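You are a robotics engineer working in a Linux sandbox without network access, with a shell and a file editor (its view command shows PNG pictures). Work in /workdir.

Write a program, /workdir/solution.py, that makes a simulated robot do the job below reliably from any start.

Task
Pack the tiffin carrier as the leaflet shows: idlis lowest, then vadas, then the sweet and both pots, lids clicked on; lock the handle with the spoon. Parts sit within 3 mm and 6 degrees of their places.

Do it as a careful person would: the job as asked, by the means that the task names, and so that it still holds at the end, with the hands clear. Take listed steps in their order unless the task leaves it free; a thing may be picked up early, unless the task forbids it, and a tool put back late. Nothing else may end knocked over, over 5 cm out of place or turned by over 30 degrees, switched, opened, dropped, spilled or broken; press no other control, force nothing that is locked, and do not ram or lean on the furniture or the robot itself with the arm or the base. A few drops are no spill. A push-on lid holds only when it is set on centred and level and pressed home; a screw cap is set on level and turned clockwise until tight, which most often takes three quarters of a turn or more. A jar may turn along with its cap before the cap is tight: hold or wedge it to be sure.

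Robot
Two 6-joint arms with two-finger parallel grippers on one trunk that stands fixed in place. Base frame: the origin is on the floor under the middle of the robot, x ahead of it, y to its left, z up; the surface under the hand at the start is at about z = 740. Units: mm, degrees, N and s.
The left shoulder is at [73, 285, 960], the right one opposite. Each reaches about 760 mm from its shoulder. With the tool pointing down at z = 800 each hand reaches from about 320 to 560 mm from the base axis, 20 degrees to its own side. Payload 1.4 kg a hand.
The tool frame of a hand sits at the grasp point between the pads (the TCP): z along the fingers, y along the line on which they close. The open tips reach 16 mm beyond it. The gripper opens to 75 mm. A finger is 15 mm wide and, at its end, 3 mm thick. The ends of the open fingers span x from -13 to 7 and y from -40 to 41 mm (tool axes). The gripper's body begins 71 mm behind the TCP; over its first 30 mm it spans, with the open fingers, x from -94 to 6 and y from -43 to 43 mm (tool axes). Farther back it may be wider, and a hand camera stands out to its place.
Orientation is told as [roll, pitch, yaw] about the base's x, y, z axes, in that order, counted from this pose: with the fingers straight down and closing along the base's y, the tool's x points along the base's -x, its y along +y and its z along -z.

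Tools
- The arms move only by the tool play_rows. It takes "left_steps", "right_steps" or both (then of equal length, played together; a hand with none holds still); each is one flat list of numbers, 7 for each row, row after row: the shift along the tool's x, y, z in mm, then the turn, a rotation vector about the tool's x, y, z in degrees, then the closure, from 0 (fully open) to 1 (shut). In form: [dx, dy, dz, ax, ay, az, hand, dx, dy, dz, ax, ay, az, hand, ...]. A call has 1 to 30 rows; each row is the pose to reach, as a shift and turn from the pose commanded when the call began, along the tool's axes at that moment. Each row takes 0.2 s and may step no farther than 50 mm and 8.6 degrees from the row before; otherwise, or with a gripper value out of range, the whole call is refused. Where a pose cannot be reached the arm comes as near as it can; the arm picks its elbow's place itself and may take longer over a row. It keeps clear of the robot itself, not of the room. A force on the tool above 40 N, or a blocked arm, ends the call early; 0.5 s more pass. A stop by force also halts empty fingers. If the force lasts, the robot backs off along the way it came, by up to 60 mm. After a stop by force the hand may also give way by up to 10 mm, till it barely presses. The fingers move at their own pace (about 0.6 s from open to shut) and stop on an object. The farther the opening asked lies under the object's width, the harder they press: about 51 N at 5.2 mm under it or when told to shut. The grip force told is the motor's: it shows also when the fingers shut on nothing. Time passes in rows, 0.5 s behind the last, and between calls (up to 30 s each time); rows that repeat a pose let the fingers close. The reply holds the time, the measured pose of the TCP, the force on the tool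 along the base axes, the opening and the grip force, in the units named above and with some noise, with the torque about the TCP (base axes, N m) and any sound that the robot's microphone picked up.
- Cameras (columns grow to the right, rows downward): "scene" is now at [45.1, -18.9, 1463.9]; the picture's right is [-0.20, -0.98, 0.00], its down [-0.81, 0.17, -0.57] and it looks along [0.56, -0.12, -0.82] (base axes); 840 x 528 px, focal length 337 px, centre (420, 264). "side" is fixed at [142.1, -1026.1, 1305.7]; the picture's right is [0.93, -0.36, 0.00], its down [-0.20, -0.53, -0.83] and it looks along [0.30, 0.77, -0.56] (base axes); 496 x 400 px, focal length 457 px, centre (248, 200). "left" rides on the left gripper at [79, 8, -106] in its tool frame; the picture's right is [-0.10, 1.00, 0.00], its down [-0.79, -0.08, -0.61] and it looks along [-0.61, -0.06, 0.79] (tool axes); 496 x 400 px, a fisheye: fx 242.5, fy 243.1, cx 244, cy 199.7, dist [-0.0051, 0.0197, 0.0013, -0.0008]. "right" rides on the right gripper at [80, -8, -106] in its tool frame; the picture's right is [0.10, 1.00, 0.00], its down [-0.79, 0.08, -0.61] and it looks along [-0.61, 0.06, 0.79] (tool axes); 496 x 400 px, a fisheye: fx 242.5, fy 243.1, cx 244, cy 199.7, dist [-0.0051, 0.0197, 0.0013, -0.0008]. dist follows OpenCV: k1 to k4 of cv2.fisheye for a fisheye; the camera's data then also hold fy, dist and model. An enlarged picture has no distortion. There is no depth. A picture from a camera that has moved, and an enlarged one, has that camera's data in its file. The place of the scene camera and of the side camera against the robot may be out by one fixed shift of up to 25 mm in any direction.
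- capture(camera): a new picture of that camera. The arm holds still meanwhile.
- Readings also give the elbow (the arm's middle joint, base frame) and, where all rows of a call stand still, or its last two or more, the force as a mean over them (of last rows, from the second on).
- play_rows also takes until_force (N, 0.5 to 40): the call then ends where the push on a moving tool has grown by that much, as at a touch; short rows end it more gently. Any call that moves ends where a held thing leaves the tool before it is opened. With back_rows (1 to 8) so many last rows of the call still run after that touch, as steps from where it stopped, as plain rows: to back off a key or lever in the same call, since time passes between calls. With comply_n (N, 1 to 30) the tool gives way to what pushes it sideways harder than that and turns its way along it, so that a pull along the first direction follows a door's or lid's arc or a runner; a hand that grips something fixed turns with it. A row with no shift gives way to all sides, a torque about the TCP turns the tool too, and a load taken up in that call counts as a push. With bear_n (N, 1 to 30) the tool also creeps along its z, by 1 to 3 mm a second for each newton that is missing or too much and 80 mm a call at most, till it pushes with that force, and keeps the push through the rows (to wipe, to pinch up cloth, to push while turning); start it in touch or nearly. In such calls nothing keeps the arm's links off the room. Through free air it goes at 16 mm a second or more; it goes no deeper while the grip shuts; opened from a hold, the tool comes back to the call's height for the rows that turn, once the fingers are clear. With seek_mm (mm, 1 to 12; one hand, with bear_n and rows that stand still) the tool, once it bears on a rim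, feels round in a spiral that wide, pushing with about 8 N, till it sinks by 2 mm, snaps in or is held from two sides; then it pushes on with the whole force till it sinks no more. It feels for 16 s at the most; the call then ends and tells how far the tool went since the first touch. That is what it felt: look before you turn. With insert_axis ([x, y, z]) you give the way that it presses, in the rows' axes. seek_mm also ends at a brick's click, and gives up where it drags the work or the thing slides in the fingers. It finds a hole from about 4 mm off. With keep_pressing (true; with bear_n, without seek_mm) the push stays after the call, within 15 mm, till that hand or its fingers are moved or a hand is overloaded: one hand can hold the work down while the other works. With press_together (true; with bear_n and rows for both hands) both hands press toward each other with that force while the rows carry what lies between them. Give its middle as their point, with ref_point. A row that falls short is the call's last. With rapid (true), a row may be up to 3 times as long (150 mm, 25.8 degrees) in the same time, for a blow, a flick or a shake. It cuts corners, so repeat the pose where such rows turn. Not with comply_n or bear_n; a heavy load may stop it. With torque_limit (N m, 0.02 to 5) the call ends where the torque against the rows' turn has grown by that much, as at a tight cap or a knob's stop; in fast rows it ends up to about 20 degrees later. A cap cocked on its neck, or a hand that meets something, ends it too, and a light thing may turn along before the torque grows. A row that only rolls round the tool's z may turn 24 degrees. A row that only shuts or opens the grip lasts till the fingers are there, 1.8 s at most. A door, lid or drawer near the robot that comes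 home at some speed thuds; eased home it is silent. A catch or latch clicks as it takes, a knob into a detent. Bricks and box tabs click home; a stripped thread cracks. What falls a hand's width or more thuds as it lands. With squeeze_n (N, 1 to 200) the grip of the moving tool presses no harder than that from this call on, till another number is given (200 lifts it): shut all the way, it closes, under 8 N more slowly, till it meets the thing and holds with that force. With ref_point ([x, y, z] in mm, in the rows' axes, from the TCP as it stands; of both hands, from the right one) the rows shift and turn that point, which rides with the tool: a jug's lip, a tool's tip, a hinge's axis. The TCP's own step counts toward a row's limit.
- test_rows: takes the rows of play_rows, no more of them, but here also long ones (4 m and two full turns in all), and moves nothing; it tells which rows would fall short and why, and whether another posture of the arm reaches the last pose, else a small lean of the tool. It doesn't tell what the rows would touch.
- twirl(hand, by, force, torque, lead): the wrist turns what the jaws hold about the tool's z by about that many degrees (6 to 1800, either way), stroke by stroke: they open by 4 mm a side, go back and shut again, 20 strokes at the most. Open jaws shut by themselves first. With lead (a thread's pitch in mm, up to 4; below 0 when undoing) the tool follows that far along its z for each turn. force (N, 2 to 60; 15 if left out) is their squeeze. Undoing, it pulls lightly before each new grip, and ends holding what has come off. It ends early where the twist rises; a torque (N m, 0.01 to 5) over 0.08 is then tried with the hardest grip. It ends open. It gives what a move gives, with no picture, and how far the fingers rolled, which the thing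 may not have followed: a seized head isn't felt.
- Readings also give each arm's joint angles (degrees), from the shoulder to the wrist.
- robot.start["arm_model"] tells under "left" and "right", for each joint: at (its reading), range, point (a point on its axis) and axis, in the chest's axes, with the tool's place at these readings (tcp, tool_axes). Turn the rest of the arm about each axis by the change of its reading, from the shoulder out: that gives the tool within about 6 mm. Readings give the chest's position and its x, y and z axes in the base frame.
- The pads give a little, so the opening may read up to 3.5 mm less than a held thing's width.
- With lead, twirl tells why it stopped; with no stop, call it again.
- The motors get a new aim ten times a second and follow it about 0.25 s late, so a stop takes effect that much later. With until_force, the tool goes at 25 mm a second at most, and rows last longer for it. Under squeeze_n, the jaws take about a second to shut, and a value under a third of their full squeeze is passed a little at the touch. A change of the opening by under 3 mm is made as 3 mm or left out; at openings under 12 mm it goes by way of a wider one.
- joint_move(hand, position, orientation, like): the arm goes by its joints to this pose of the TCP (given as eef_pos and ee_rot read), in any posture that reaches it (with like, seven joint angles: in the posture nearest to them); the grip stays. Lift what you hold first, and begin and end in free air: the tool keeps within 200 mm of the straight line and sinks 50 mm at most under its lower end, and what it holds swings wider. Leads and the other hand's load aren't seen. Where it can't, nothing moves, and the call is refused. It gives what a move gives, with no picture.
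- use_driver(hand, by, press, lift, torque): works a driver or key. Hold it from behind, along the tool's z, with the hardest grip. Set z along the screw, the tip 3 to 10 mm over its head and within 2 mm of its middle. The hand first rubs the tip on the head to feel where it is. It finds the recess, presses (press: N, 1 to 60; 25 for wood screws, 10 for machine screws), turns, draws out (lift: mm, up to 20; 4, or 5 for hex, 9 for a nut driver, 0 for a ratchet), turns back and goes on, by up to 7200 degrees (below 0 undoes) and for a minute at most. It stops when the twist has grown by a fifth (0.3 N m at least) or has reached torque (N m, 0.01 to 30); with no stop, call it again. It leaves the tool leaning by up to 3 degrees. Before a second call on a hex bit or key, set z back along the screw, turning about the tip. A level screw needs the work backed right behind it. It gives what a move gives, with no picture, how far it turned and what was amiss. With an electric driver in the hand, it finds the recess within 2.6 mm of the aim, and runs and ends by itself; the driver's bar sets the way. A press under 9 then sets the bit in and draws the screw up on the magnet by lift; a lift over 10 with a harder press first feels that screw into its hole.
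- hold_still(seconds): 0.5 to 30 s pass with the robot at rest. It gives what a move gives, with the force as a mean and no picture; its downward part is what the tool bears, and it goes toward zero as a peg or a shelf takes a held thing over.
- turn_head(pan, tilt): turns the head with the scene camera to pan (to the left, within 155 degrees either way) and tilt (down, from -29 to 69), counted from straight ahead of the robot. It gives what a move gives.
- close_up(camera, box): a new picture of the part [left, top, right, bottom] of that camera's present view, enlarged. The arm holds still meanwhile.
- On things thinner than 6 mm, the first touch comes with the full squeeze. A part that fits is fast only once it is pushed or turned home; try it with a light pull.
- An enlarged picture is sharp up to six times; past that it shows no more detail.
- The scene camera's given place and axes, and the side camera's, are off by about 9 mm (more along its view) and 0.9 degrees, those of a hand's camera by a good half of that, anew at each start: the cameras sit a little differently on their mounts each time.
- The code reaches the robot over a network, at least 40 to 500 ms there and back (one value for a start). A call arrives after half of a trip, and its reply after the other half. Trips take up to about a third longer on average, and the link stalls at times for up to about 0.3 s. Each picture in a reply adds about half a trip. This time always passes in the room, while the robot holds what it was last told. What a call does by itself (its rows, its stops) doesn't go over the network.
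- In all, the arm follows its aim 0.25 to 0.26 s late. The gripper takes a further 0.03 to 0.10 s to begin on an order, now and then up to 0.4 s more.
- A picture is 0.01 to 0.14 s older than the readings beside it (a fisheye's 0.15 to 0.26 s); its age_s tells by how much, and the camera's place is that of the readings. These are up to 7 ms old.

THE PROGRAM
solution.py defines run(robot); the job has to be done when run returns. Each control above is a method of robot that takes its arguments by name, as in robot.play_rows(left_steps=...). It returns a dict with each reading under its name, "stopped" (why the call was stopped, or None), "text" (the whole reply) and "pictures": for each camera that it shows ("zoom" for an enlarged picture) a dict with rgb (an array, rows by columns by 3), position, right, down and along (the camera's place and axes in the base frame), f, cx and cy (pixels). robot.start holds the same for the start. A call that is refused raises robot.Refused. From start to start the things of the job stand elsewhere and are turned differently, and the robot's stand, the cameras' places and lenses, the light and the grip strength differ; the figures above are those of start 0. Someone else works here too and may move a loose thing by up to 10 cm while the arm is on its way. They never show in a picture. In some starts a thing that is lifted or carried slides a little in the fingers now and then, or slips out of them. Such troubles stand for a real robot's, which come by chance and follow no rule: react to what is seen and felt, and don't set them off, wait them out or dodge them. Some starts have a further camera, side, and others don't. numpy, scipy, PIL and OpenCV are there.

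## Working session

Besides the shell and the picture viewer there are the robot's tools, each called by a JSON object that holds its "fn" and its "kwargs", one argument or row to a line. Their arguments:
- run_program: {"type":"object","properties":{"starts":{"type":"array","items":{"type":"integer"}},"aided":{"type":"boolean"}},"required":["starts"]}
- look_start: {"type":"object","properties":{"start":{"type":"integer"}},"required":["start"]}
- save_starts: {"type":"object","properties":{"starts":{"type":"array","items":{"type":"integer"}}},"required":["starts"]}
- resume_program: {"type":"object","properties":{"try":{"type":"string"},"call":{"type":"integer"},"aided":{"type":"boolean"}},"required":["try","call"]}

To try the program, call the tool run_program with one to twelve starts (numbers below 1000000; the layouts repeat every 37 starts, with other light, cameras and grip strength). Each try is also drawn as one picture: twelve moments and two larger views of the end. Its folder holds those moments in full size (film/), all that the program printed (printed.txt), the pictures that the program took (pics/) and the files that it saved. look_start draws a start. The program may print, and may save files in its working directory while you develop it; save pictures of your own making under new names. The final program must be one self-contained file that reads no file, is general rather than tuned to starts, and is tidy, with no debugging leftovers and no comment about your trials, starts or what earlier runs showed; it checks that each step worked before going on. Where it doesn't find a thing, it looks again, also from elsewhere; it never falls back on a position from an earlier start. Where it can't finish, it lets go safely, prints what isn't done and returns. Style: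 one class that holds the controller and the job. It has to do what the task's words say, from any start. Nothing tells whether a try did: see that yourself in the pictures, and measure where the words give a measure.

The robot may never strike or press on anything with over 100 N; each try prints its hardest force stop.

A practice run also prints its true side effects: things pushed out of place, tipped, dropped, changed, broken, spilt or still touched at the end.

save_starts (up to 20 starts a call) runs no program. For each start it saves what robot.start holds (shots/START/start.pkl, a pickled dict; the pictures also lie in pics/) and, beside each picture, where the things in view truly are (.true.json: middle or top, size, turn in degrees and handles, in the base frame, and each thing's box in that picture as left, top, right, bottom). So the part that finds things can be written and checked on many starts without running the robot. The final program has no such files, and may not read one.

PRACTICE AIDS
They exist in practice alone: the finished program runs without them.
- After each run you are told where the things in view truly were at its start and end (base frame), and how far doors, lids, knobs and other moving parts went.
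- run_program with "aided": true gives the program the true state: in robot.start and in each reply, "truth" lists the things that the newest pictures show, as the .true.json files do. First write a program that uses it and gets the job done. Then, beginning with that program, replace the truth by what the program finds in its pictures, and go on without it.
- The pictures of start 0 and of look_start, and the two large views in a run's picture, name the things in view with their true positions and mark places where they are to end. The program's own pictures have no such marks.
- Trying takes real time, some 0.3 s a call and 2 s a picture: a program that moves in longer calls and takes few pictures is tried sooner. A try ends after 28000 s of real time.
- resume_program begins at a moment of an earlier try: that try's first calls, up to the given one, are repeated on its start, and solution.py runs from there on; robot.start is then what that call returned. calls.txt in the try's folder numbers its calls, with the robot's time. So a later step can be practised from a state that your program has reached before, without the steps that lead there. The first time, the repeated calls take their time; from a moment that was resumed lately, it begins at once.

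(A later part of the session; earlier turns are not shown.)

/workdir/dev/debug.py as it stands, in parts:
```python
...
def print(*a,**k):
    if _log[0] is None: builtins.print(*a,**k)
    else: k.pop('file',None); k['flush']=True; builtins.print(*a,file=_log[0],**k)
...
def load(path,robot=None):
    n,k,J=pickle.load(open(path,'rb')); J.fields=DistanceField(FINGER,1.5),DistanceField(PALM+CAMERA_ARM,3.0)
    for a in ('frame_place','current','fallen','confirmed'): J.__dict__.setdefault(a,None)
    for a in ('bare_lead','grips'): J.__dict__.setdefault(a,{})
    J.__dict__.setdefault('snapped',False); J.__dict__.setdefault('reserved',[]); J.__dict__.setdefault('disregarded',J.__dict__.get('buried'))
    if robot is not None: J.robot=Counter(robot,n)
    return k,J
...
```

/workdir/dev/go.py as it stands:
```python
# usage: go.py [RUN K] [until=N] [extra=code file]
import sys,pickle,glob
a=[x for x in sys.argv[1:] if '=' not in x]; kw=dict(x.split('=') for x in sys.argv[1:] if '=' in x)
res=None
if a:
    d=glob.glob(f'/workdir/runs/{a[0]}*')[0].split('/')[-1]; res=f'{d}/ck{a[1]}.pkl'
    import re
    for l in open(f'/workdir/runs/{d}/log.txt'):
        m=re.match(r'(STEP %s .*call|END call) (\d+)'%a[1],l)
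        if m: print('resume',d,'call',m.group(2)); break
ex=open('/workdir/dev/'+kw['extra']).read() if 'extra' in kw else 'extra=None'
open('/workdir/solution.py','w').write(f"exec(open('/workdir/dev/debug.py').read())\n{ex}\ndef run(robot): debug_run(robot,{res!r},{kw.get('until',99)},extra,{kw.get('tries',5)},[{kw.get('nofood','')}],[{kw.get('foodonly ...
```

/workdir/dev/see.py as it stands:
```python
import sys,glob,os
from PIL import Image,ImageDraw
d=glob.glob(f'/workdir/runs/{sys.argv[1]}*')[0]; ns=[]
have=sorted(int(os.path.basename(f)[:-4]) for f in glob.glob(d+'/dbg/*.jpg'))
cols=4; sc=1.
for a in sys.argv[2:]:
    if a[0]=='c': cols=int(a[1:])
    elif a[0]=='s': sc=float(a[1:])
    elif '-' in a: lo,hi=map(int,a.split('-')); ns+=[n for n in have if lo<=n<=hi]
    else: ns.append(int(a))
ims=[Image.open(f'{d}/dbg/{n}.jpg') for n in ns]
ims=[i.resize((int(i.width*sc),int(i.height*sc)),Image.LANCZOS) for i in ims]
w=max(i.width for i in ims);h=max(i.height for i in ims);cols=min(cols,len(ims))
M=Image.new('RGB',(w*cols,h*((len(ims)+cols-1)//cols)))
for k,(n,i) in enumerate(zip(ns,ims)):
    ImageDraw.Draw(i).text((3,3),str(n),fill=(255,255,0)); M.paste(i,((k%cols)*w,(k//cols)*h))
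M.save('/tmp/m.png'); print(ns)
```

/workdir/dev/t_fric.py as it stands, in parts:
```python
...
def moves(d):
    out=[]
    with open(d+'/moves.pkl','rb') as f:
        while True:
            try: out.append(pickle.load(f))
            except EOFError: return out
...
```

View /workdir/runs/027_start1/film.png

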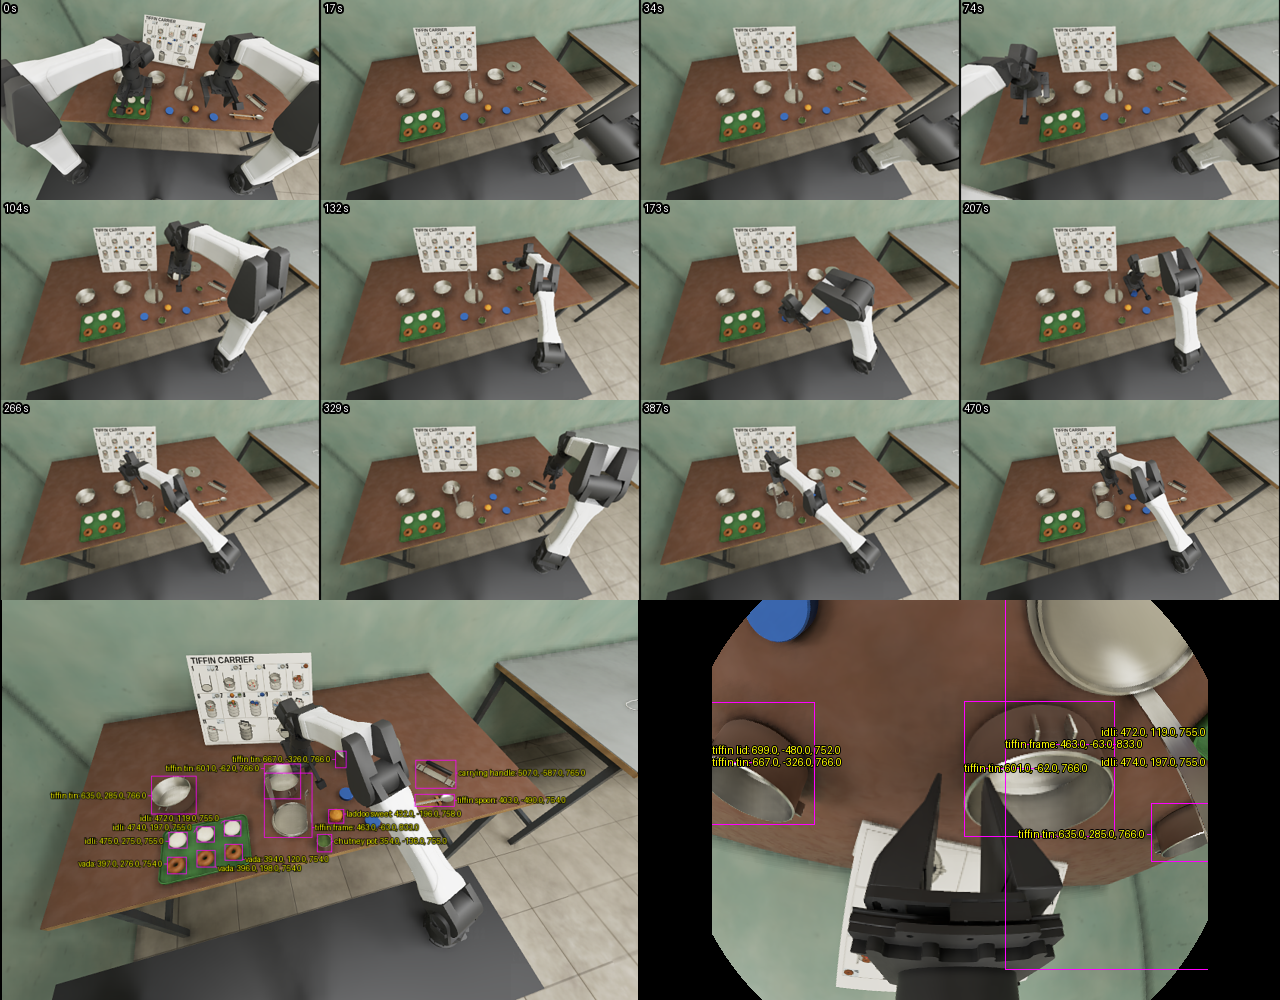

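```bash
cd /workdir; sed -i "s#^d=glob.glob(f'/workdir/runs/{sys.argv\[1\]}\*')\[0\]#d=sorted(glob.glob(f'/workdir/runs/{sys.argv[1]}*'))[0]#" dev/see.py; sed -i "s#d=glob.glob(f'/workdir/runs/{a\[0\]}\*')\[0\]#d=sorted(glob.glob(f'/workdir/runs/{a[0]}*'))[0]#" dev/go.py; cat dev/lg; python dev/see.py 027_start1 116 118 129 132 144 156 161 190-200 s0.8 c4; tail -32 runs/027_start1/log.txt | cut -c1-170 | head -22; cat src/d_match.py
```

```text
#!/bin/sh
# compact log: dev/lg RUNDIRPREFIX [from-step] [to-step]
for d in /workdir/runs/$1*; do echo "== $(basename $d)"; awk -v s="${2:-0}" -v e="${3:-99}" '/^STEP/{on=($2>=s && $2<=e)} on' $d/log.txt | grep -v -E '^      (~|#)|^      [a-z]+[0-9]? |^  File|^    [a-z ~^]|^Traceback|^$|TEXT stopped in|^the [a-z ]*.*: |^RuntimeError' | sed -E 's/ @ .*attempt\// @/; s/STOPPED play_rows: stopped in row ([0-9]+) \([a-z ]*\): (.{18}).*/STOP r\1 \2/; s/ frame\[-?0.0 -?0.0 93.0\]y-?0t0//; s/^ +//; s/NOTE //; s/in hand off //' | cut -c1-${W:-200}; done
[116, 118, 129, 132, 144, 156, 161, 191]
      ~184 s pot1 ok1 sc 0.84 sh 1.00 su 1 ch [-0.3 0.1 -0.0 0.0 -0.0 -0.1] pr [8.0 8.0 0.6]
      ~181 s idli0 ok1 sc 0.97 sh 1.00 su 1 ch [0.3 0.1 0.1 0.0 0.0 0.1] pr [8.0 8.0 0.8]
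      ~182 s vada2 ok1 sc 0.86 sh 1.00 su 0 ch [-0.5 -0.4 0.0 0.0 -0.0 0.0] pr [8.0 8.0 0.8]
      ~183 s vada0 ok1 sc 0.89 sh 1.00 su 0 ch [-0.6 -0.4 0.0 0.0 -0.0 -0.1] pr [8.0 8.0 0.8]
      ~171 s lid0 ok1 sc 0.96 sh 1.00 su 0 ch [0.7 -0.5 0.0 -0.0 -0.0 0.0] pr [8.0 8.0 0.5]
      ~178 s spoon0 ok1 sc 0.97 sh 1.00 su 0 ch [-0.4 -0.4 0.0 0.0 0.0 -0.0] pr [8.0 8.0 0.8]
      ~172 s frame0 ok1 sc 0.76 sh 1.00 su 1 ch [0.7 -0.7 0.2 0.0 0.0 0.2] pr [8.0 8.0 0.5]
      ~170 s tin1 ok1 sc 0.79 sh 1.00 su 0 ch [0.7 0.8 0.1 0.0 0.0 -0.1] pr [8.0 8.0 0.5]
      ~184 s laddoo0 ok1 sc 0.75 sh 1.00 su 0 ch [1.0 -0.3 -0.0 -0.0 -0.0 0.0] pr [8.0 8.0 0.5]
      ~182 s idli2 ok1 sc 0.97 sh 1.00 su 1 ch [0.8 0.6 0.1 0.0 0.0 -0.0] pr [8.0 8.0 0.8]
      ~185 s pot0 ok1 sc 0.84 sh 1.00 su 1 ch [-1.2 1.3 -0.0 -0.0 -0.0 0.1] pr [8.0 8.0 0.5]
      ~174 s handle0 ok1 sc 0.96 sh 1.00 su 0 ch [0.2 -1.1 0.1 -0.0 0.0 0.0] pr [8.0 8.0 0.6]
      ~169 s tin2 ok1 sc 0.79 sh 1.00 su 0 ch [1.2 -1.7 0.0 -0.0 0.0 0.2] pr [8.0 8.0 0.5]
      ~186 s cap1 ok1 sc 0.89 sh 1.00 su 1 ch [1.6 -1.0 0.0 -0.0 -0.0 -0.1] pr [8.0 8.0 0.5]
      ~187 s cap0 ok1 sc 0.92 sh 1.00 su 1 ch [1.9 -0.7 0.0 -0.0 -0.0 0.1] pr [8.0 8.0 0.5]
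      ~173 s tin0 ok1 sc 0.67 sh 1.00 su 0 ch [-0.3 0.4 -0.0 0.0 0.0 0.1] pr [8.0 8.0 0.4]
  #187 TAKE tin0 right tilt 22 side 0 room 15/14 at [588 -63 740]
      #188 gap right 26 {} -> 25.9 F 0.1
      #190 travel right to [19 562 -132 -9 22 0] miss 29.3
      ~191 r tin0 ok1 sc 0.73 sh 0.74 su 1 ch [0.3 -0.6 -1.3 0.1 -0.1 0.2] pr [1.6 1.9 1.7]
      #194 reach right 28.8>20.2 in 3 off [17.3 5.9 13.7] lead [0.5 0.1 -0.2 0.2 0.2 0.0] F [3.1 1.1 -0.4]
      #197 reach right 19.8>14.5 in 3 off [13.4 5.2 -1.9] lead [0.5 0.1 -0.2 0.2 0.2 0.0] F [-0.6 0.0 6.5]


# ---------------------------------------------------------------- matching outlines to pictures

def smoothed(picture):
    return dict(picture, image=cv2.GaussianBlur(picture["rgb"].astype(np.float32), (0, 0), 0.8))


def outline_points(shape, eye, count):
    """Points on a shape's outline as seen from eye: places, tangents, outward ways, tones, weights."""
    edges = shape.edges
    facing = (unit(eye - edges[:, :3]) * edges[:, 9:12]).sum(1)
    rows = [edges[(facing > 0.1) | ~edges[:, 9:12].any(1)]]
    for corners, tone, weight in shape.bodies:
        rays = corners - eye
        sight = unit(rays.mean(0))
        across = unit(np.cross(sight, (0.3, 0.5, 0.1)))
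        flat = np.c_[rays @ across, rays @ np.cross(sight, across)] / np.maximum(rays @ sight, 1)[:, None]
        ring = corners[cv2.convexHull((flat * 1000).astype(np.float32), returnPoints=False)[:, 0]]
        ends = np.roll(ring, -1, axis=0)
        outward = unit(np.cross(ends - ring, ring - eye))
        outward *= np.sign(((ring - corners.mean(0)) * outward).sum(1))[:, None]
        rows.append(np.c_[ring, ends, outward, np.tile(np.r_[0, 0, 0, tone, weight], (len(ring), 1))])
    rows = np.vstack(rows)
    if not len(rows):
        rows = edges
    ways = rows[:, 3:6] - rows[:, :3]
    lengths = np.linalg.norm(np.cross(ways, unit(rows[:, :3] - eye)), axis=1) * rows[:, 15] + 1e-6
    total = np.cumsum(lengths)
    at = (np.arange(count) + 0.5) / count * total[-1]
    i = np.searchsorted(total, at)
    share = 1 - (total[i] - at) / lengths[i]
    return np.c_[rows[i, :3] + share[:, None] * ways[i], unit(ways[i]), rows[i, 6:9], rows[i, 12:]]


def hides(solids, points):
    """Which of the solids (an array of half-space sets) stands before which point, all in a camera's axes."""
    solids = np.reshape(solids, (-1, PLANES, 4)).astype(np.float32)
    slope = (solids[..., :3].reshape(-1, 3) @ points.T.astype(np.float32)).reshape(-1, PLANES, len(points)) + 1e-6
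    cut = -solids[..., 3:] / slope
    enters, leaves = np.where(slope < 0, cut, 0).max(1), np.where(slope > 0, cut, 1).min(1)
    return np.minimum(leaves, 1 - 3 / np.linalg.norm(points, axis=1)) > enters


def outline_in_view(lens, shape, T, solids, count):
    """The visible outline of a shape at pose T in the camera's axes; solids are in these axes too."""
    rows = outline_points(shape, inverse(T)[:3, 3], count)
    points = moved(T, rows[:, :3])
    pixels = project(lens, points)
    height, width = lens["rgb"].shape[:2]
    seen = (pixels > 3).all(1) & (pixels < (width - 3, height - 3)).all(1) & (points[:, 2] > 15)
    if lens.get("model") == "fisheye":
        seen &= np.hypot(pixels[:, 0] - lens["cx"], pixels[:, 1] - lens["cy"]) < 1.08 * lens["f"]
    seen &= ~hides(solids, points).any(0)
    rows, points, pixels = rows[seen], points[seen], pixels[seen]
    slopes = np.stack([project(lens, points + 0.01 * axis) - pixels for axis in T[:3, :3].T], 2) * 100
    tangents = unit(np.einsum("nij,nj->ni", slopes, rows[:, 3:6]))
    normals = tangents[:, ::-1] * [1, -1]
    normals *= np.where(np.einsum("ni,nij,nj->n", normals, slopes, rows[:, 6:9]) < 0, -1, 1)[:, None]
    motion = np.concatenate([slopes, np.cross(rows[:, None, :3], slopes) * DEG], 2)
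    return SimpleNamespace(points=rows[:, :3], pixels=pixels, normals=normals, tangents=tangents,
                           tones=rows[:, 9:12], off_tone=shape.off_tone, motion=motion, share=len(rows) / count,
                           jacobian=np.einsum("ni,nij->nj", normals, motion),
                           scale=lens["f"] / np.linalg.norm(points, axis=1).mean() if len(rows) else 1.0)


def contrasts(fall, line, pick=slice(None)):
    """How much the colour falls off (fall is (n, m, 3)) as expected and in any way, each with its worth."""
    tones = line.tones[pick]
    return ((np.einsum("nmc,nc->nm", fall, tones), 1.0),
            (0.5 * np.linalg.norm(fall, axis=2), np.where(tones.any(1), line.off_tone, 1.0)[:, None]))


def edge_candidates(image, line, reach, keep=4):
    """For each outline point the best edges along its normal: their offsets and strengths."""
    offsets = np.arange(-reach - 2, reach + 3.0)
    rays = line.pixels[:, None] + offsets[None, :, None] * line.normals[:, None]
    profile = sum(sample(image, rays + k * line.tangents[:, None]) for k in (-1.5, 0, 1.5)) / 3
    strength, fine = 0, 0
    for g, worth in contrasts(-np.gradient(profile, axis=1), line):
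        before, here, after = g[:, 1:-3], g[:, 2:-2], g[:, 3:-1]
        peak = worth * ((here >= before) & (here > after) & (here > 0.8)) * here ** 2 / (here ** 2 + 12.0)
        shift = 0.5 * (after - before) / np.maximum(2 * here - before - after, 1e-6)
        strength, fine = np.maximum(peak, strength), np.where(peak > strength, offsets[2:-2] + shift, fine)
    best = np.argsort(-strength * (1.5 - np.abs(fine) / (reach + 1)), axis=1)[:, :keep]
    return np.take_along_axis(fine, best, 1), np.take_along_axis(strength, best, 1)


def likely_shifts(image, line, spread, keep):
    """Shifts of the whole outline in the picture, within three sigmas, where it fits best."""
    reach = 3 * np.sqrt(np.linalg.eigvalsh(spread)[-1])
    step = max(1.5, reach / 16)
    steps = np.arange(-np.ceil(reach / step), np.ceil(reach / step) + 1) * step
    shifts = np.stack(np.meshgrid(steps, steps), 2).reshape(-1, 2)
    smooth = cv2.GaussianBlur(image, (0, 0), 0.4 * step)
    pick = slice(None, None, max(1, len(line.pixels) // 90))
    at, across = line.pixels[pick, None] + shifts, 0.6 * step * line.normals[pick, None]
    fall = sample(smooth, at - across) - sample(smooth, at + across)
    score = np.max([worth * g / (np.abs(g) + 12) for g, worth in contrasts(fall, line, pick)], axis=0).mean(0)
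    score -= 0.006 * np.einsum("ni,ij,nj->n", shifts, np.linalg.inv(spread), shifts)
    grid = score.reshape(len(steps), -1)
    peaks = np.flatnonzero(grid == ndimage.maximum_filter(grid, 3))
    peaks = peaks[np.argsort(-score[peaks])][:keep]
    return shifts[peaks], step


def refine(lens, shape, T, prior, solids, change, width, count):
    """Fits a small change of the pose T to the edges, from a first guess that is good to width pixels.

    A seventh unknown lets the whole outline grow a little, as glare and shade make it do.
    """
    stiffness = np.linalg.inv(np.pad(prior, (0, 1)) + np.diag([0] * 6 + [shape.growth ** 2]))
    change = np.r_[change, 0]
    for stage in range(3):
        line = outline_in_view(lens, shape, T @ from_vector(change), solids, count)
        if len(line.pixels) < 12:
            return None
        finest = max(0.7, 0.22 * line.scale)
        width = max(width, finest)
        offsets, strengths = edge_candidates(lens["image"], line, int(2.5 * width + 3))
        noise = (0.4 + 0.16 * line.scale) ** 2 * max(1, len(offsets) / 16)
        start, J = change * ([1] * 6 + [0]), np.c_[line.jacobian, np.full(len(offsets), line.scale)]
        for sigma in np.geomspace(width, finest if stage == 2 else max(finest, width / 2.5), 7):
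            misses = offsets - (J @ (change - start))[:, None]
            odds = strengths * np.exp(-0.5 * (misses / sigma) ** 2)
            shares = odds / (odds.sum(1, keepdims=True) + 0.15)
            H = (J.T * shares.sum(1)) @ J / noise
            change = change + np.linalg.solve(H + stiffness, J.T @ (shares * misses).sum(1) / noise - stiffness @ change)
        width = sigma
    support = (strengths * np.exp(-0.5 * (misses / (1.5 * finest)) ** 2)).max(1)
    return SimpleNamespace(change=change[:6], score=support.mean(), line=line, support=support,
                           information=H[:6, :6] - np.outer(H[6, :6], H[6, :6]) / (H[6, 6] + stiffness[6, 6]),
                           surprise=change @ stiffness @ change)


def glance(lens, shape, T):
    """How well a shape fits just as it is posed."""
    line = outline_in_view(lens, shape, T, (), 220)
    if len(line.pixels) < 12:
        return 0.0
    offsets, strengths = edge_candidates(lens["image"], line, int(3 * line.scale) + 2)
    return (strengths * np.exp(-0.5 * (offsets / (0.5 + line.scale)) ** 2)).max(1).mean()


def match(lens, shape, T, prior, solids, count=220):
    """The best fit of a shape near the pose T (camera's axes), given that pose's covariance."""
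    if len(solids):
        outline = moved(T, outline_points(shape, inverse(T)[:3, 3], 60)[:, :3])
        solids = solids[hides(solids - [0, 0, 0, 6], outline).any(1)]
    line = outline_in_view(lens, shape, T, solids, count)
    if len(line.pixels) < 12:
        return None
    motion = line.motion.mean(0)
    spread = motion @ prior @ motion.T + 0.5 * np.eye(2)
    gain = prior @ motion.T @ np.linalg.inv(spread)
    rest = np.einsum("ni,ij,nj->n", line.jacobian, prior - gain @ motion @ prior, line.jacobian)
    shifts, step = likely_shifts(lens["image"], line, spread, 3)
    width = min(np.sqrt(rest.mean() + 0.5 * step ** 2), 14)
    fits = [refine(lens, shape, T, prior, solids, gain @ shift, width, count) for shift in shifts]
    return max(filter(None, fits), key=lambda fit: fit.score - 0.006 * fit.surprise, default=None)
```

View /tmp/m.png

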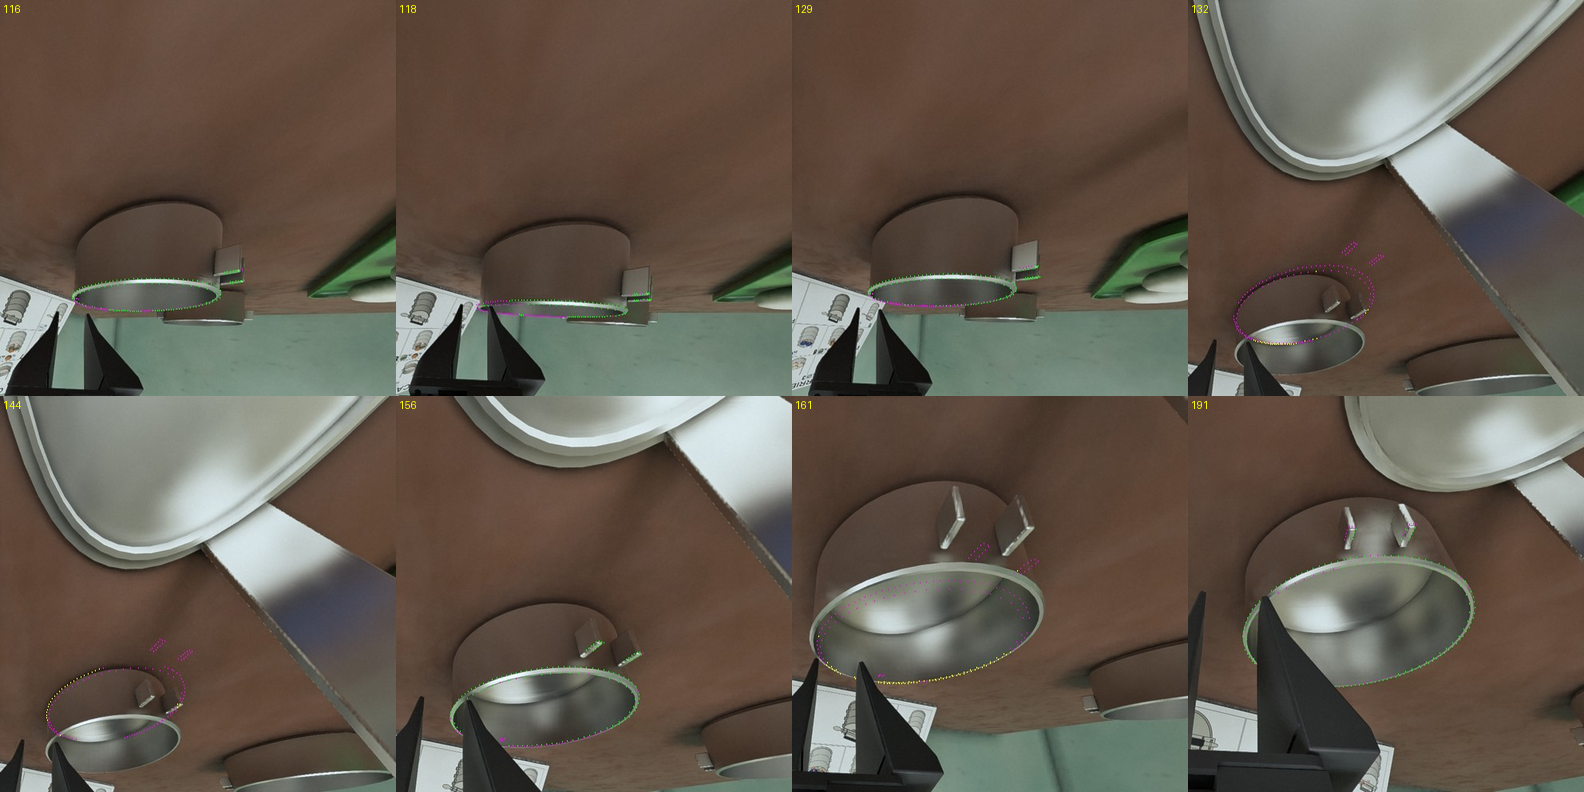

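```bash
cd /workdir; python - <<'EOF'
exec(open('/workdir/dev/core.py').read())
f=open('runs/027_start1/moves.pkl','rb'); M=[]
while True:
    try: M.append(pickle.load(f))
    except EOFError: break
for m in M:
    if 113<m['n']<200 and m['hand']=='right' and len(m['aims'])>2:
        print(m['n'],len(m['aims']),'cmd',m['cmd'].round(1),'cmd-read',(m['cmd']-m['read']).round(1),'J',m['joints'],'F',m['F'],m['t'])
print(JOINT_LOW,FOREARM_BEND)
for n in (129,132,144,156,161,191):
    for fn in glob.glob(f'runs/027_start1/pics/{n}_*.json'):
        d=json.load(open(fn)); print(n,{k:d[k] for k in d if k in('age_s','position','along')})
EOF
sed -n '128,134p;142,145p;154,158p' runs/027_start1/calls.txt | cut -c1-200
```

```text
115 25 cmd [24.4 70.5 41.5 12.  11.4 -5.5] cmd-read [-0.  -0.1 -0.2  0.2 -0.1  0.2] J [24.4, 70.7, 0.0, 41.4, 11.9, 78.5, -5.7] F [4.9, 1.6, 0.0] 265.5
117 10 cmd [24.4 72.8 41.7  9.3 11.4 -5.4] cmd-read [-0.   0.1 -0.5  0.3  0.1  0. ] J [24.4, 72.7, 0.0, 42.0, 9.1, 78.7, -5.5] F [-1.3, -0.8, 0.3] 269.1
119 11 cmd [24.4 74.8 42.   7.1 11.4 -5.4] cmd-read [ 0.   0.1 -0.2 -0.1  0.1 -0.1] J [24.4, 74.7, 0.0, 42.2, 7.1, 78.7, -5.3] F [-0.1, 0.1, -0.2] 272.9
121 5 cmd [24.4 72.1 40.2 11.7 11.5 -5.4] cmd-read [-0.  -1.3 -0.4 -0.7  0.2 -0.1] J [24.4, 73.5, 0.0, 40.4, 12.6, 78.8, -5.4] F [0.4, -0.4, -1.2] 276.9
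122 11 cmd [20.5 56.8 69.5 -2.1 12.6 -6.5] cmd-read [-0.2 -0.8  0.2 -1.   0.5  0. ] J [20.7, 57.6, 0.0, 69.2, -1.1, 77.9, -6.5] F [1.6, 0.7, -2.0] 280.1
123 10 cmd [20.6 59.8 70.4 -6.1 12.6 -6.5] cmd-read [-0.  -0.2 -0.4 -0.1  0.4  0.1] J [20.6, 60.1, 0.0, 70.7, -5.8, 77.8, -6.6] F [-0.1, 0.5, -0.9] 282.8
124 8 cmd [20.5 59.8 70.3 -6.3 12.7 -6.4] cmd-read [-0.1 -0.3 -0.3 -0.6  0.3  0.2] J [20.6, 60.1, 0.0, 70.6, -5.6, 77.6, -6.6] F [1.5, -0.4, -0.7] 285.2
125 8 cmd [20.5 59.8 70.2 -6.6 12.8 -6.3] cmd-read [ 0.  -0.5 -0.4 -0.5  0.3  0.2] J [20.5, 60.3, 0.0, 70.6, -6.1, 77.5, -6.5] F [-1.4, -0.3, -1.0] 287.5
126 3 cmd [20.6 60.8 70.3 -8.  12.8 -6.3] cmd-read [-0.   0.2 -0.2 -1.1  0.3  0.2] J [20.6, 60.6, 0.0, 70.5, -6.9, 77.6, -6.4] F [-1.8, -0.6, -0.2] 288.8
128 8 cmd [20.6 56.2 69.2 -1.9 12.6 -6.3] cmd-read [-0.1 -0.5 -0.4  0.3  0.2 -0.1] J [20.7, 56.8, 0.0, 69.4, -2.0, 77.6, -6.2] F [0.8, 0.1, 0.6] 292.5
131 11 cmd [24.2 69.6 31.8 42.9 -6.5 15.9] cmd-read [ 0.1  1.1 -2.1  1.1 -0.1  0.1] J [24.1, 68.7, 0.0, 33.6, 42.0, 96.3, 15.7] F [-4.6, -3.0, -0.9] 299.2
134 42 cmd [-87.8  -9.2 104.4  64.1   1.6  -0.4] cmd-read [-0.4 -0.1  0.1  0.2  0.3 -0.2] J [-87.3, -9.1, 0.0, 104.2, 63.9, 88.7, -0.2] F [-0.1, 0.5, 1.0] 309.9
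143 42 cmd [24.1 70.3 30.6 43.7 -7.  16.6] cmd-read [ 0.2  1.  -0.4  1.1 -0.1  0. ] J [23.9, 69.3, 0.0, 30.8, 42.7, 96.9, 16.6] F [-3.9, -2.1, -0.2] 334.5
146 42 cmd [-87.8  -9.2 104.3  64.1   1.6  -0.4] cmd-read [-0.2 -0.2  0.2 -0.2  0.2 -0.1] J [-87.6, -9.0, 0.0, 104.1, 64.2, 88.5, -0.4] F [0.9, 0.7, 0.6] 345.4
155 42 cmd [24.1 70.3 30.7 43.6 -7.1 16.7] cmd-read [-0.  -0.2 -0.2 -0.3 -0.2 -0.1] J [24.1, 70.4, 0.0, 31.1, 43.7, 96.9, 16.7] F [3.6, 1.7, -0.2] 370.7
157 11 cmd [24.1 75.8 27.9 48.6 -7.3 17.4] cmd-read [0. 0. 0. 0. 0. 0.] J [24.2, 75.7, 0.0, 28.1, 48.5, 97.3, 17.4] F [0.9, 0.3, 0.2] 374.2
158 15 cmd [24.2 75.9 29.3 49.3 -7.1 17.2] cmd-read [0. 0. 0. 0. 0. 0.] J [24.2, 75.9, 0.0, 29.3, 49.4, 97.1, 17.2] F [1.1, 0.1, 0.1] 376.3
159 17 cmd [24.3 74.7 32.5 49.5 -7.2 17.2] cmd-read [0. 0. 0. 0. 0. 0.] J [24.3, 74.7, 0.0, 32.4, 49.5, 97.2, 17.2] F [1.6, 0.4, -0.6] 379.4
160 16 cmd [24.3 75.2 25.1 43.4 -7.1 17. ] cmd-read [-0.1  1.4 -2.9  1.6  0.4  0.1] J [24.4, 73.9, 0.0, 27.8, 41.9, 97.6, 16.9] F [-1.1, -0.5, 0.9] 383.4
162 12 cmd [24.2 75.8 28.5 39.7 -7.  17.1] cmd-read [-0.1  1.5  0.2  0.9  0.6  0. ] J [24.3, 74.2, 0.0, 28.5, 38.8, 97.5, 17.0] F [-3.6, -1.1, 1.1] 387.1
163 12 cmd [23.4 74.1 31.4 35.1 -9.4 16.4] cmd-read [0. 0. 0. 0. 0. 0.] J [23.4, 74.1, 0.0, 31.5, 35.0, 99.4, 16.3] F [4.1, 1.8, 0.7] 389.1
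164 12 cmd [23.7 77.3 29.6 43.6 -8.  16.6] cmd-read [0. 0. 0. 0. 0. 0.] J [23.7, 77.3, 0.0, 29.6, 43.6, 98.0, 16.6] F [-0.1, -0.4, -1.1] 390.8
165 5 cmd [23.6 78.5 20.3 51.7 -7.7 16.6] cmd-read [ -0.1   4.7 -12.6   2.9   0.2  -0.1] J [23.6, 73.8, 0.0, 33.0, 48.7, 97.9, 16.6] F [-30.8, -12.8, 4.0] 392.8
167 53 cmd [-87.4  -9.4 104.5  63.9   1.2  -0.1] cmd-read [-2.7 -1.  10.7 -8.2  5.4 -0.5] J [-84.7, -8.4, 0.0, 93.8, 72.0, 94.2, 0.5] F [0.1, -0.5, -0.4] 406.9
190 42 cmd [18.4 60.5 46.7 46.6 -1.6 11.2] cmd-read [ 0.1 -0.6 -2.8 -2.7  0.7  0.2] J [18.3, 61.2, 0.0, 49.4, 49.4, 92.3, 11.0] F [2.5, 1.0, 0.3] 444.1
192 12 cmd [18.5 60.7 46.7 46.6 -1.6 11.1] cmd-read [ 0.   0.2 -3.  -2.4  0.7  0.1] J [18.5, 60.5, 0.0, 49.6, 49.0, 92.4, 11.0] F [-0.6, 0.8, -0.2] 448.1
193 11 cmd [18.4 58.2 51.5 42.1 -0.9 11.1] cmd-read [ 0.1 -0.4 -2.1 -3.2  0.5  0.3] J [18.3, 58.5, 0.0, 53.6, 45.3, 91.5, 10.8] F [-0.3, -0.8, 0.6] 451.1
194 11 cmd [18.4 58.1 51.2 41.9 -0.6 11.3] cmd-read [ 0.  -0.3 -2.3 -2.8  0.5  0.3] J [18.4, 58.4, 0.0, 53.5, 44.7, 91.2, 11.1] F [3.1, 1.1, -0.4] 454.1
195 10 cmd [18.5 61.7 50.5 41.7 -1.6 11.1] cmd-read [ 0.1  2.4 -3.4 -2.8  0.2  0.3] J [18.4, 59.3, 0.0, 53.8, 44.7, 91.8, 10.8] F [-0.9, -0.8, 5.3] 456.8
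196 10 cmd [18.5 59.8 54.8 37.3 -1.5 11.3] cmd-read [ 0.1  2.3 -2.8 -3.8  0.2  0.4] J [18.5, 57.5, 0.0, 57.6, 41.1, 91.7, 10.9] F [-1.1, -0.4, 6.3] 459.6
197 10 cmd [18.6 60.  54.8 36.6 -1.3 11.5] cmd-read [ 0.1  2.3 -2.7 -2.9  0.3  0.5] J [18.4, 57.6, 0.0, 57.6, 39.4, 91.6, 10.9] F [-0.6, 0.0, 6.5] 462.3
198 9 cmd [18.5 61.7 50.5 41.7 -1.6 11.1] cmd-read [ 0.1  1.9 -2.6 -1.6  0.   0.3] J [18.4, 59.8, 0.0, 53.1, 43.3, 91.7, 10.8] F [0.9, 0.4, 5.4] 464.9
199 9 cmd [18.6 60.5 53.4 38.6 -1.7 11.3] cmd-read [ 0.1  2.3 -3.  -2.1  0.2  0.4] J [18.5, 58.2, 0.0, 56.5, 40.5, 91.9, 10.9] F [-1.0, -0.6, 4.8] 467.4
[-140.    -88.     20.76  -80.    -88.   -118.  ] 13.76
129 {'position': [382.7, -158.1, 1015.7], 'along': [0.8029, 0.1636, -0.5731], 'age_s': 0.19}
161 {'position': [508.2, -77.5, 881.8], 'along': [0.9394, 0.2059, -0.2741], 'age_s': 0.188}
128 292.5 s play_rows
129 292.8 s close_up
130 295.9 s play_rows
131 299.2 s play_rows
132 299.4 s close_up
133 304.7 s play_rows
134 309.9 s play_rows
142 329.4 s play_rows
143 334.5 s play_rows
144 334.7 s close_up
145 340.2 s play_rows
154 365.4 s play_rows
155 370.7 s play_rows
156 371.0 s close_up
157 374.2 s play_rows
158 376.3 s play_rows
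```

```bash
cd /workdir; wc -l src/*.py; ls runs | tail -20; cat dev/old_push.txt
```

```text
   191 src/a_geometry.py
   140 src/b_shapes.py
   147 src/c_parts.py
   160 src/d_match.py
    98 src/e_survey.py
   124 src/f_world.py
   321 src/g_control.py
   223 src/h_look.py
   315 src/i_carry.py
   550 src/j_job.py
  2269 total
023_start0
023_start10
023_start11
023_start7
024_start0
024_start10
024_start11
024_start7
025_start0
025_start10
025_start11
025_start7
026_start0
026_start10
026_start11
026_start7
027_start1
027_start12
027_start18
027_start9
    def fork(self, cake, way, R, lift):
        """The pose in which both fingertips touch a cake, and by how many degrees the way lies within their V."""
        tips, across, rings = FORK @ R.T, np.cross(UP, way), cake.shape.bodies[0][0][::40]
        rise = lift - tips[..., 2].min()
        radii = np.interp(tips[..., 2] + rise, rings[:, 2], rings[:, 0], right=0)
        offsets = np.arange(-16, 16.1, 0.25)
        chords = radii ** 2 - (tips @ across - offsets[:, None, None]) ** 2
        ahead = np.where(chords > 0, tips @ way + np.sqrt(np.abs(chords)), -self.FREE).max(2)
        i = 2 + np.abs(ahead[2:-2, 0] - ahead[2:-2, 1]).argmin()
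        slopes = np.arctan(ahead[i + 2] - ahead[i - 2]) / DEG
        T = pose(cake.position - ahead[i].max() * way - offsets[i] * across + rise * UP, R)
        return T, min(slopes.max(), -slopes.min())

    def plan_push(self, cake, aim):
        """The stroke that brings a cake nearest to its aim with room for the hand: way, length, tool axes and height."""
        points, best = self.things_skin([cake], cake.position), (-20.0, None)
        for off in (0, 12, -12, 25, -25, 40, -40, 55, -55):
            way, length = along(heading(aim) + off), np.linalg.norm(aim) * np.cos(off * DEG)
            cost = 0.25 * abs(off)
            for yaw, tilt, side, lift in product((0, 8, -8, 16, -16), (30, 36, 42, 47), (0, 6, -6, 12, -12, 17, -17), (10, 13)):
                R = aimed(heading(-way) + yaw, tilt, side)
                if cost > 8 - best[0] or joint_margin(self.joints("left", pose(cake.position, R))) < 2:
                    continue
                T, within = self.fork(cake, way, R, lift)
                bonus = 0.25 * min(within - 10, 0) - cost
                if within > 3:
                    stroke = [shifted(T, way * length), shifted(T, -3 * way), raised(T, 25), raised(T, 55)]
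                    room = self.room_along("left", stroke, FORK_GAP, points, floor=max(best[0] - bonus, 1.5))
                    if room > max(best[0] - bonus, 1.5):
                        best = min(room, 8) + bonus, (way, length, R, lift)
        self.note("push", aim, best[0], *([heading(best[1][0]) - heading(aim), to_polar(pose(cake.position, best[1][2]))[4:],
                                          heading(-best[1][2][:, 0]) - heading(-best[1][0])] if best[1] else []))
        return best[1]

    def push(self, cake, spot):
        """Slides a cake toward a spot of its tin with the two left fingertips; returns False if there is no room.

        What the last push was off by is allowed for.
        """
        hand, arm, tin = "left", self.arms["left"], self.tins[-1]
        aim = lambda: (moved(tin.pose, spot) - cake.position) * [1, 1, 0]
        plan = self.plan_push(cake, aim())
        if plan is None:
            return False
        way, _, R, lift = plan
        touch = lambda: shifted(self.fork(cake, way, R, lift)[0], -tin.pose[:3, :3] @ self.push_error)
        start = lambda height: raised(shifted(touch(), -3.5 * way), height)
        watch = self.watcher([hand], [tin, cake], tin.local[:3, 3] + 40 * UP, 85)
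        self.set_gap(hand, FORK_GAP, squeeze_n=200)
        self.approach(hand, partial(start, 50), watch)
        for height in (50, 18):
            if not self.feel(hand, start(height)):
                raise Trouble(f"something is in the way of the fingers beside the {cake.kind}")
            watch()
        self.reach(hand, start(18), 1.5)
        self.reach(hand, start(0), 0.8, step=3)
        first, stroke = touch(), aim() if abs(wrap(heading(aim()) - heading(way))) < 10 else way * (aim() @ way)
        end = command = shifted(first, stroke - 0.3 * way)
        for _ in range(4):
            self.glide(hand, command, step=1.5)
            short = (end[:3, 3] - arm.position) * [1, 1, 0.5]
            if np.linalg.norm(short[:2]) < 0.5 or short @ way < -0.2:
                break
            command = shifted(command, 0.8 * np.clip(short, -2, 2))
        went = (arm.position - first[:3, 3]) * [1, 1, 0]
        self.note("pushed", went - stroke, self.reply["left_wrist_force"])
        self.play(hand, [raised(shifted(end, -back * way), height) for back, height in (
            (2, 0), (4, 1), (5, 4), (5, 9), (5, 16), (5, 26), (5, 38), (5, 50))])
        self.world.rename(cake, pose(inverse(cake.pose)[:3, :3] @ went))
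        self.world.loosen(cake, np.array([1, 1, 0, 0, 0, 0]) * (1.5 + 0.05 * np.linalg.norm(went)))
        self.nudged()
        expected = cake.local[:3, 3].copy()
        self.check_tin(hand, cake)
        self.note("push error", cake.local[:3, 3] - expected, self.push_error)
        self.push_error = np.clip(self.push_error + 0.7 * (cake.local[:3, 3] - expected), -3, 3) * [1, 1, 0]
        return True

    def push_in(self, kind, spot, start):
        """Beside the front spots the fingers have no room round a cake: it is set down at start and pushed on."""
        cake, tin = self.choose(kind), self.tins[-1]
        off = lambda spot: np.linalg.norm((cake.local[:3, 3] - spot)[:2])
        before = spot + [-1.6 * np.sign(spot[0]), 7, 0]
        self.check_tin("left" if cake.parent is tin else self.set_in(cake, tin, start, ["left"]), cake)
        for attempt in range(7):
            self.note(kind, "off", cake.local[:3, 3] - spot)
            if off(spot) < 1.3 + 0.15 * attempt:
                return
            if not self.push(cake, before if off(spot) > 12 else spot):
                if off(spot) < 2.6:
                    return
                self.check_tin(self.set_in(cake, tin, start, ["left"]), cake)
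        if off(spot) > 2.8:
            raise Trouble(f"the {kind} is not at its place")

    def put_in(self, kind, spot, hands=HANDS):
        """Sets a piece at its spot of the topmost tin, and anew as long as it lies off that."""
        piece, tin, allowance = self.choose(kind), self.tins[-1], np.zeros(3)
        for attempt in range(5):
            placed = attempt or piece.parent is not tin
            self.check_tin(self.set_in(piece, tin, spot - allowance, hands) if placed else hands[0], piece)
            off = (piece.local[:3, 3] - spot) * [1, 1, 0]
            self.note(kind, "off", off)
            if np.linalg.norm(off) < 1.7 + 0.25 * attempt:
                return
            allowance = np.clip(allowance + 0.5 * off * bool(placed), -2, 2)
        raise Trouble(f"the {kind} is not at its place")

    def press(self, cap):
        """Presses a pot's lid straight down with the shut fingers; returns the hand and whether it clicked."""
        top = lambda: moved(cap.pose, cap.shape.height * UP)
        points = self.things_skin([cap], cap.position)

        def rated(hand, yaw, tilt):
            T = grip(top(), (4 if tilt else 0.5, 15), yaw, tilt)
            return min(self.room_along(hand, [raised(T, -5), raised(T, 40)], 0, points), 12) - 0.3 * tilt

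        hand, yaw, tilt = max(product(HANDS, range(0, 360, 15), (0, 8, 16, 24, 32)), key=lambda option: rated(*option))
        arm, touch = self.arms[hand], lambda: grip(top(), (4 if tilt else 0.5, 15), yaw, tilt)
        self.make_way(hand)
        self.set_gap(hand, 0, squeeze_n=30)
        self.travel(hand, raised(touch(), 40))
        self.look(hand, [self.tins[-1], cap], top(), 80)
        self.reach(hand, raised(touch(), 5), 1.0)
        command, clicked = raised(touch(), -1), False
        self.glide(hand, command, step=1.5)
        rest = np.array(self.reply[hand + "_wrist_force"]) * [0.5, 0.5, 0]
        for _ in range(16):
            force = self.reply[hand + "_wrist_force"] - rest
            self.note("press", self.arms[hand].position - touch()[:3, 3], command[:3, 3] - touch()[:3, 3], force)
            if clicked or force[2] > 31:
                break
            command = shifted(command, np.r_[np.clip(0.7 * force[:2], -3, 3), -3.5])
            self.play(hand, [command] * 2)
            clicked = "click" in self.reply["text"]
        self.play(hand, [blend(command, touch(), share) for share in (0.3, 0.6, 0.8, 1)] + [raised(touch(), up) for up in (4, 10, 20, 40)])
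        self.nudged()
        return hand, clicked

    def cap_pot(self, spot):
        cap = self.choose("cap")
        pot = min((thing for thing in self.contents() if thing.kind == "pot"),
                  key=lambda pot: np.linalg.norm(pot.local[:3, 3] - spot))
        for _ in range(3):
            self.check_tin(self.set_in(cap, pot, (CAP_SEAT + 3) * UP), cap)
            self.note("cap on pot", to_vector(inverse(pot.pose) @ cap.pose))
            hand, clicked = self.press(cap)
            self.world.loosen(cap, [1, 1, 3, 2, 2, 0])
            self.check_tin(hand, cap)
            self.note("cap on pot", to_vector(inverse(pot.pose) @ cap.pose))
            if clicked:
                return
        raise Trouble("a pot's lid does not click on")
```

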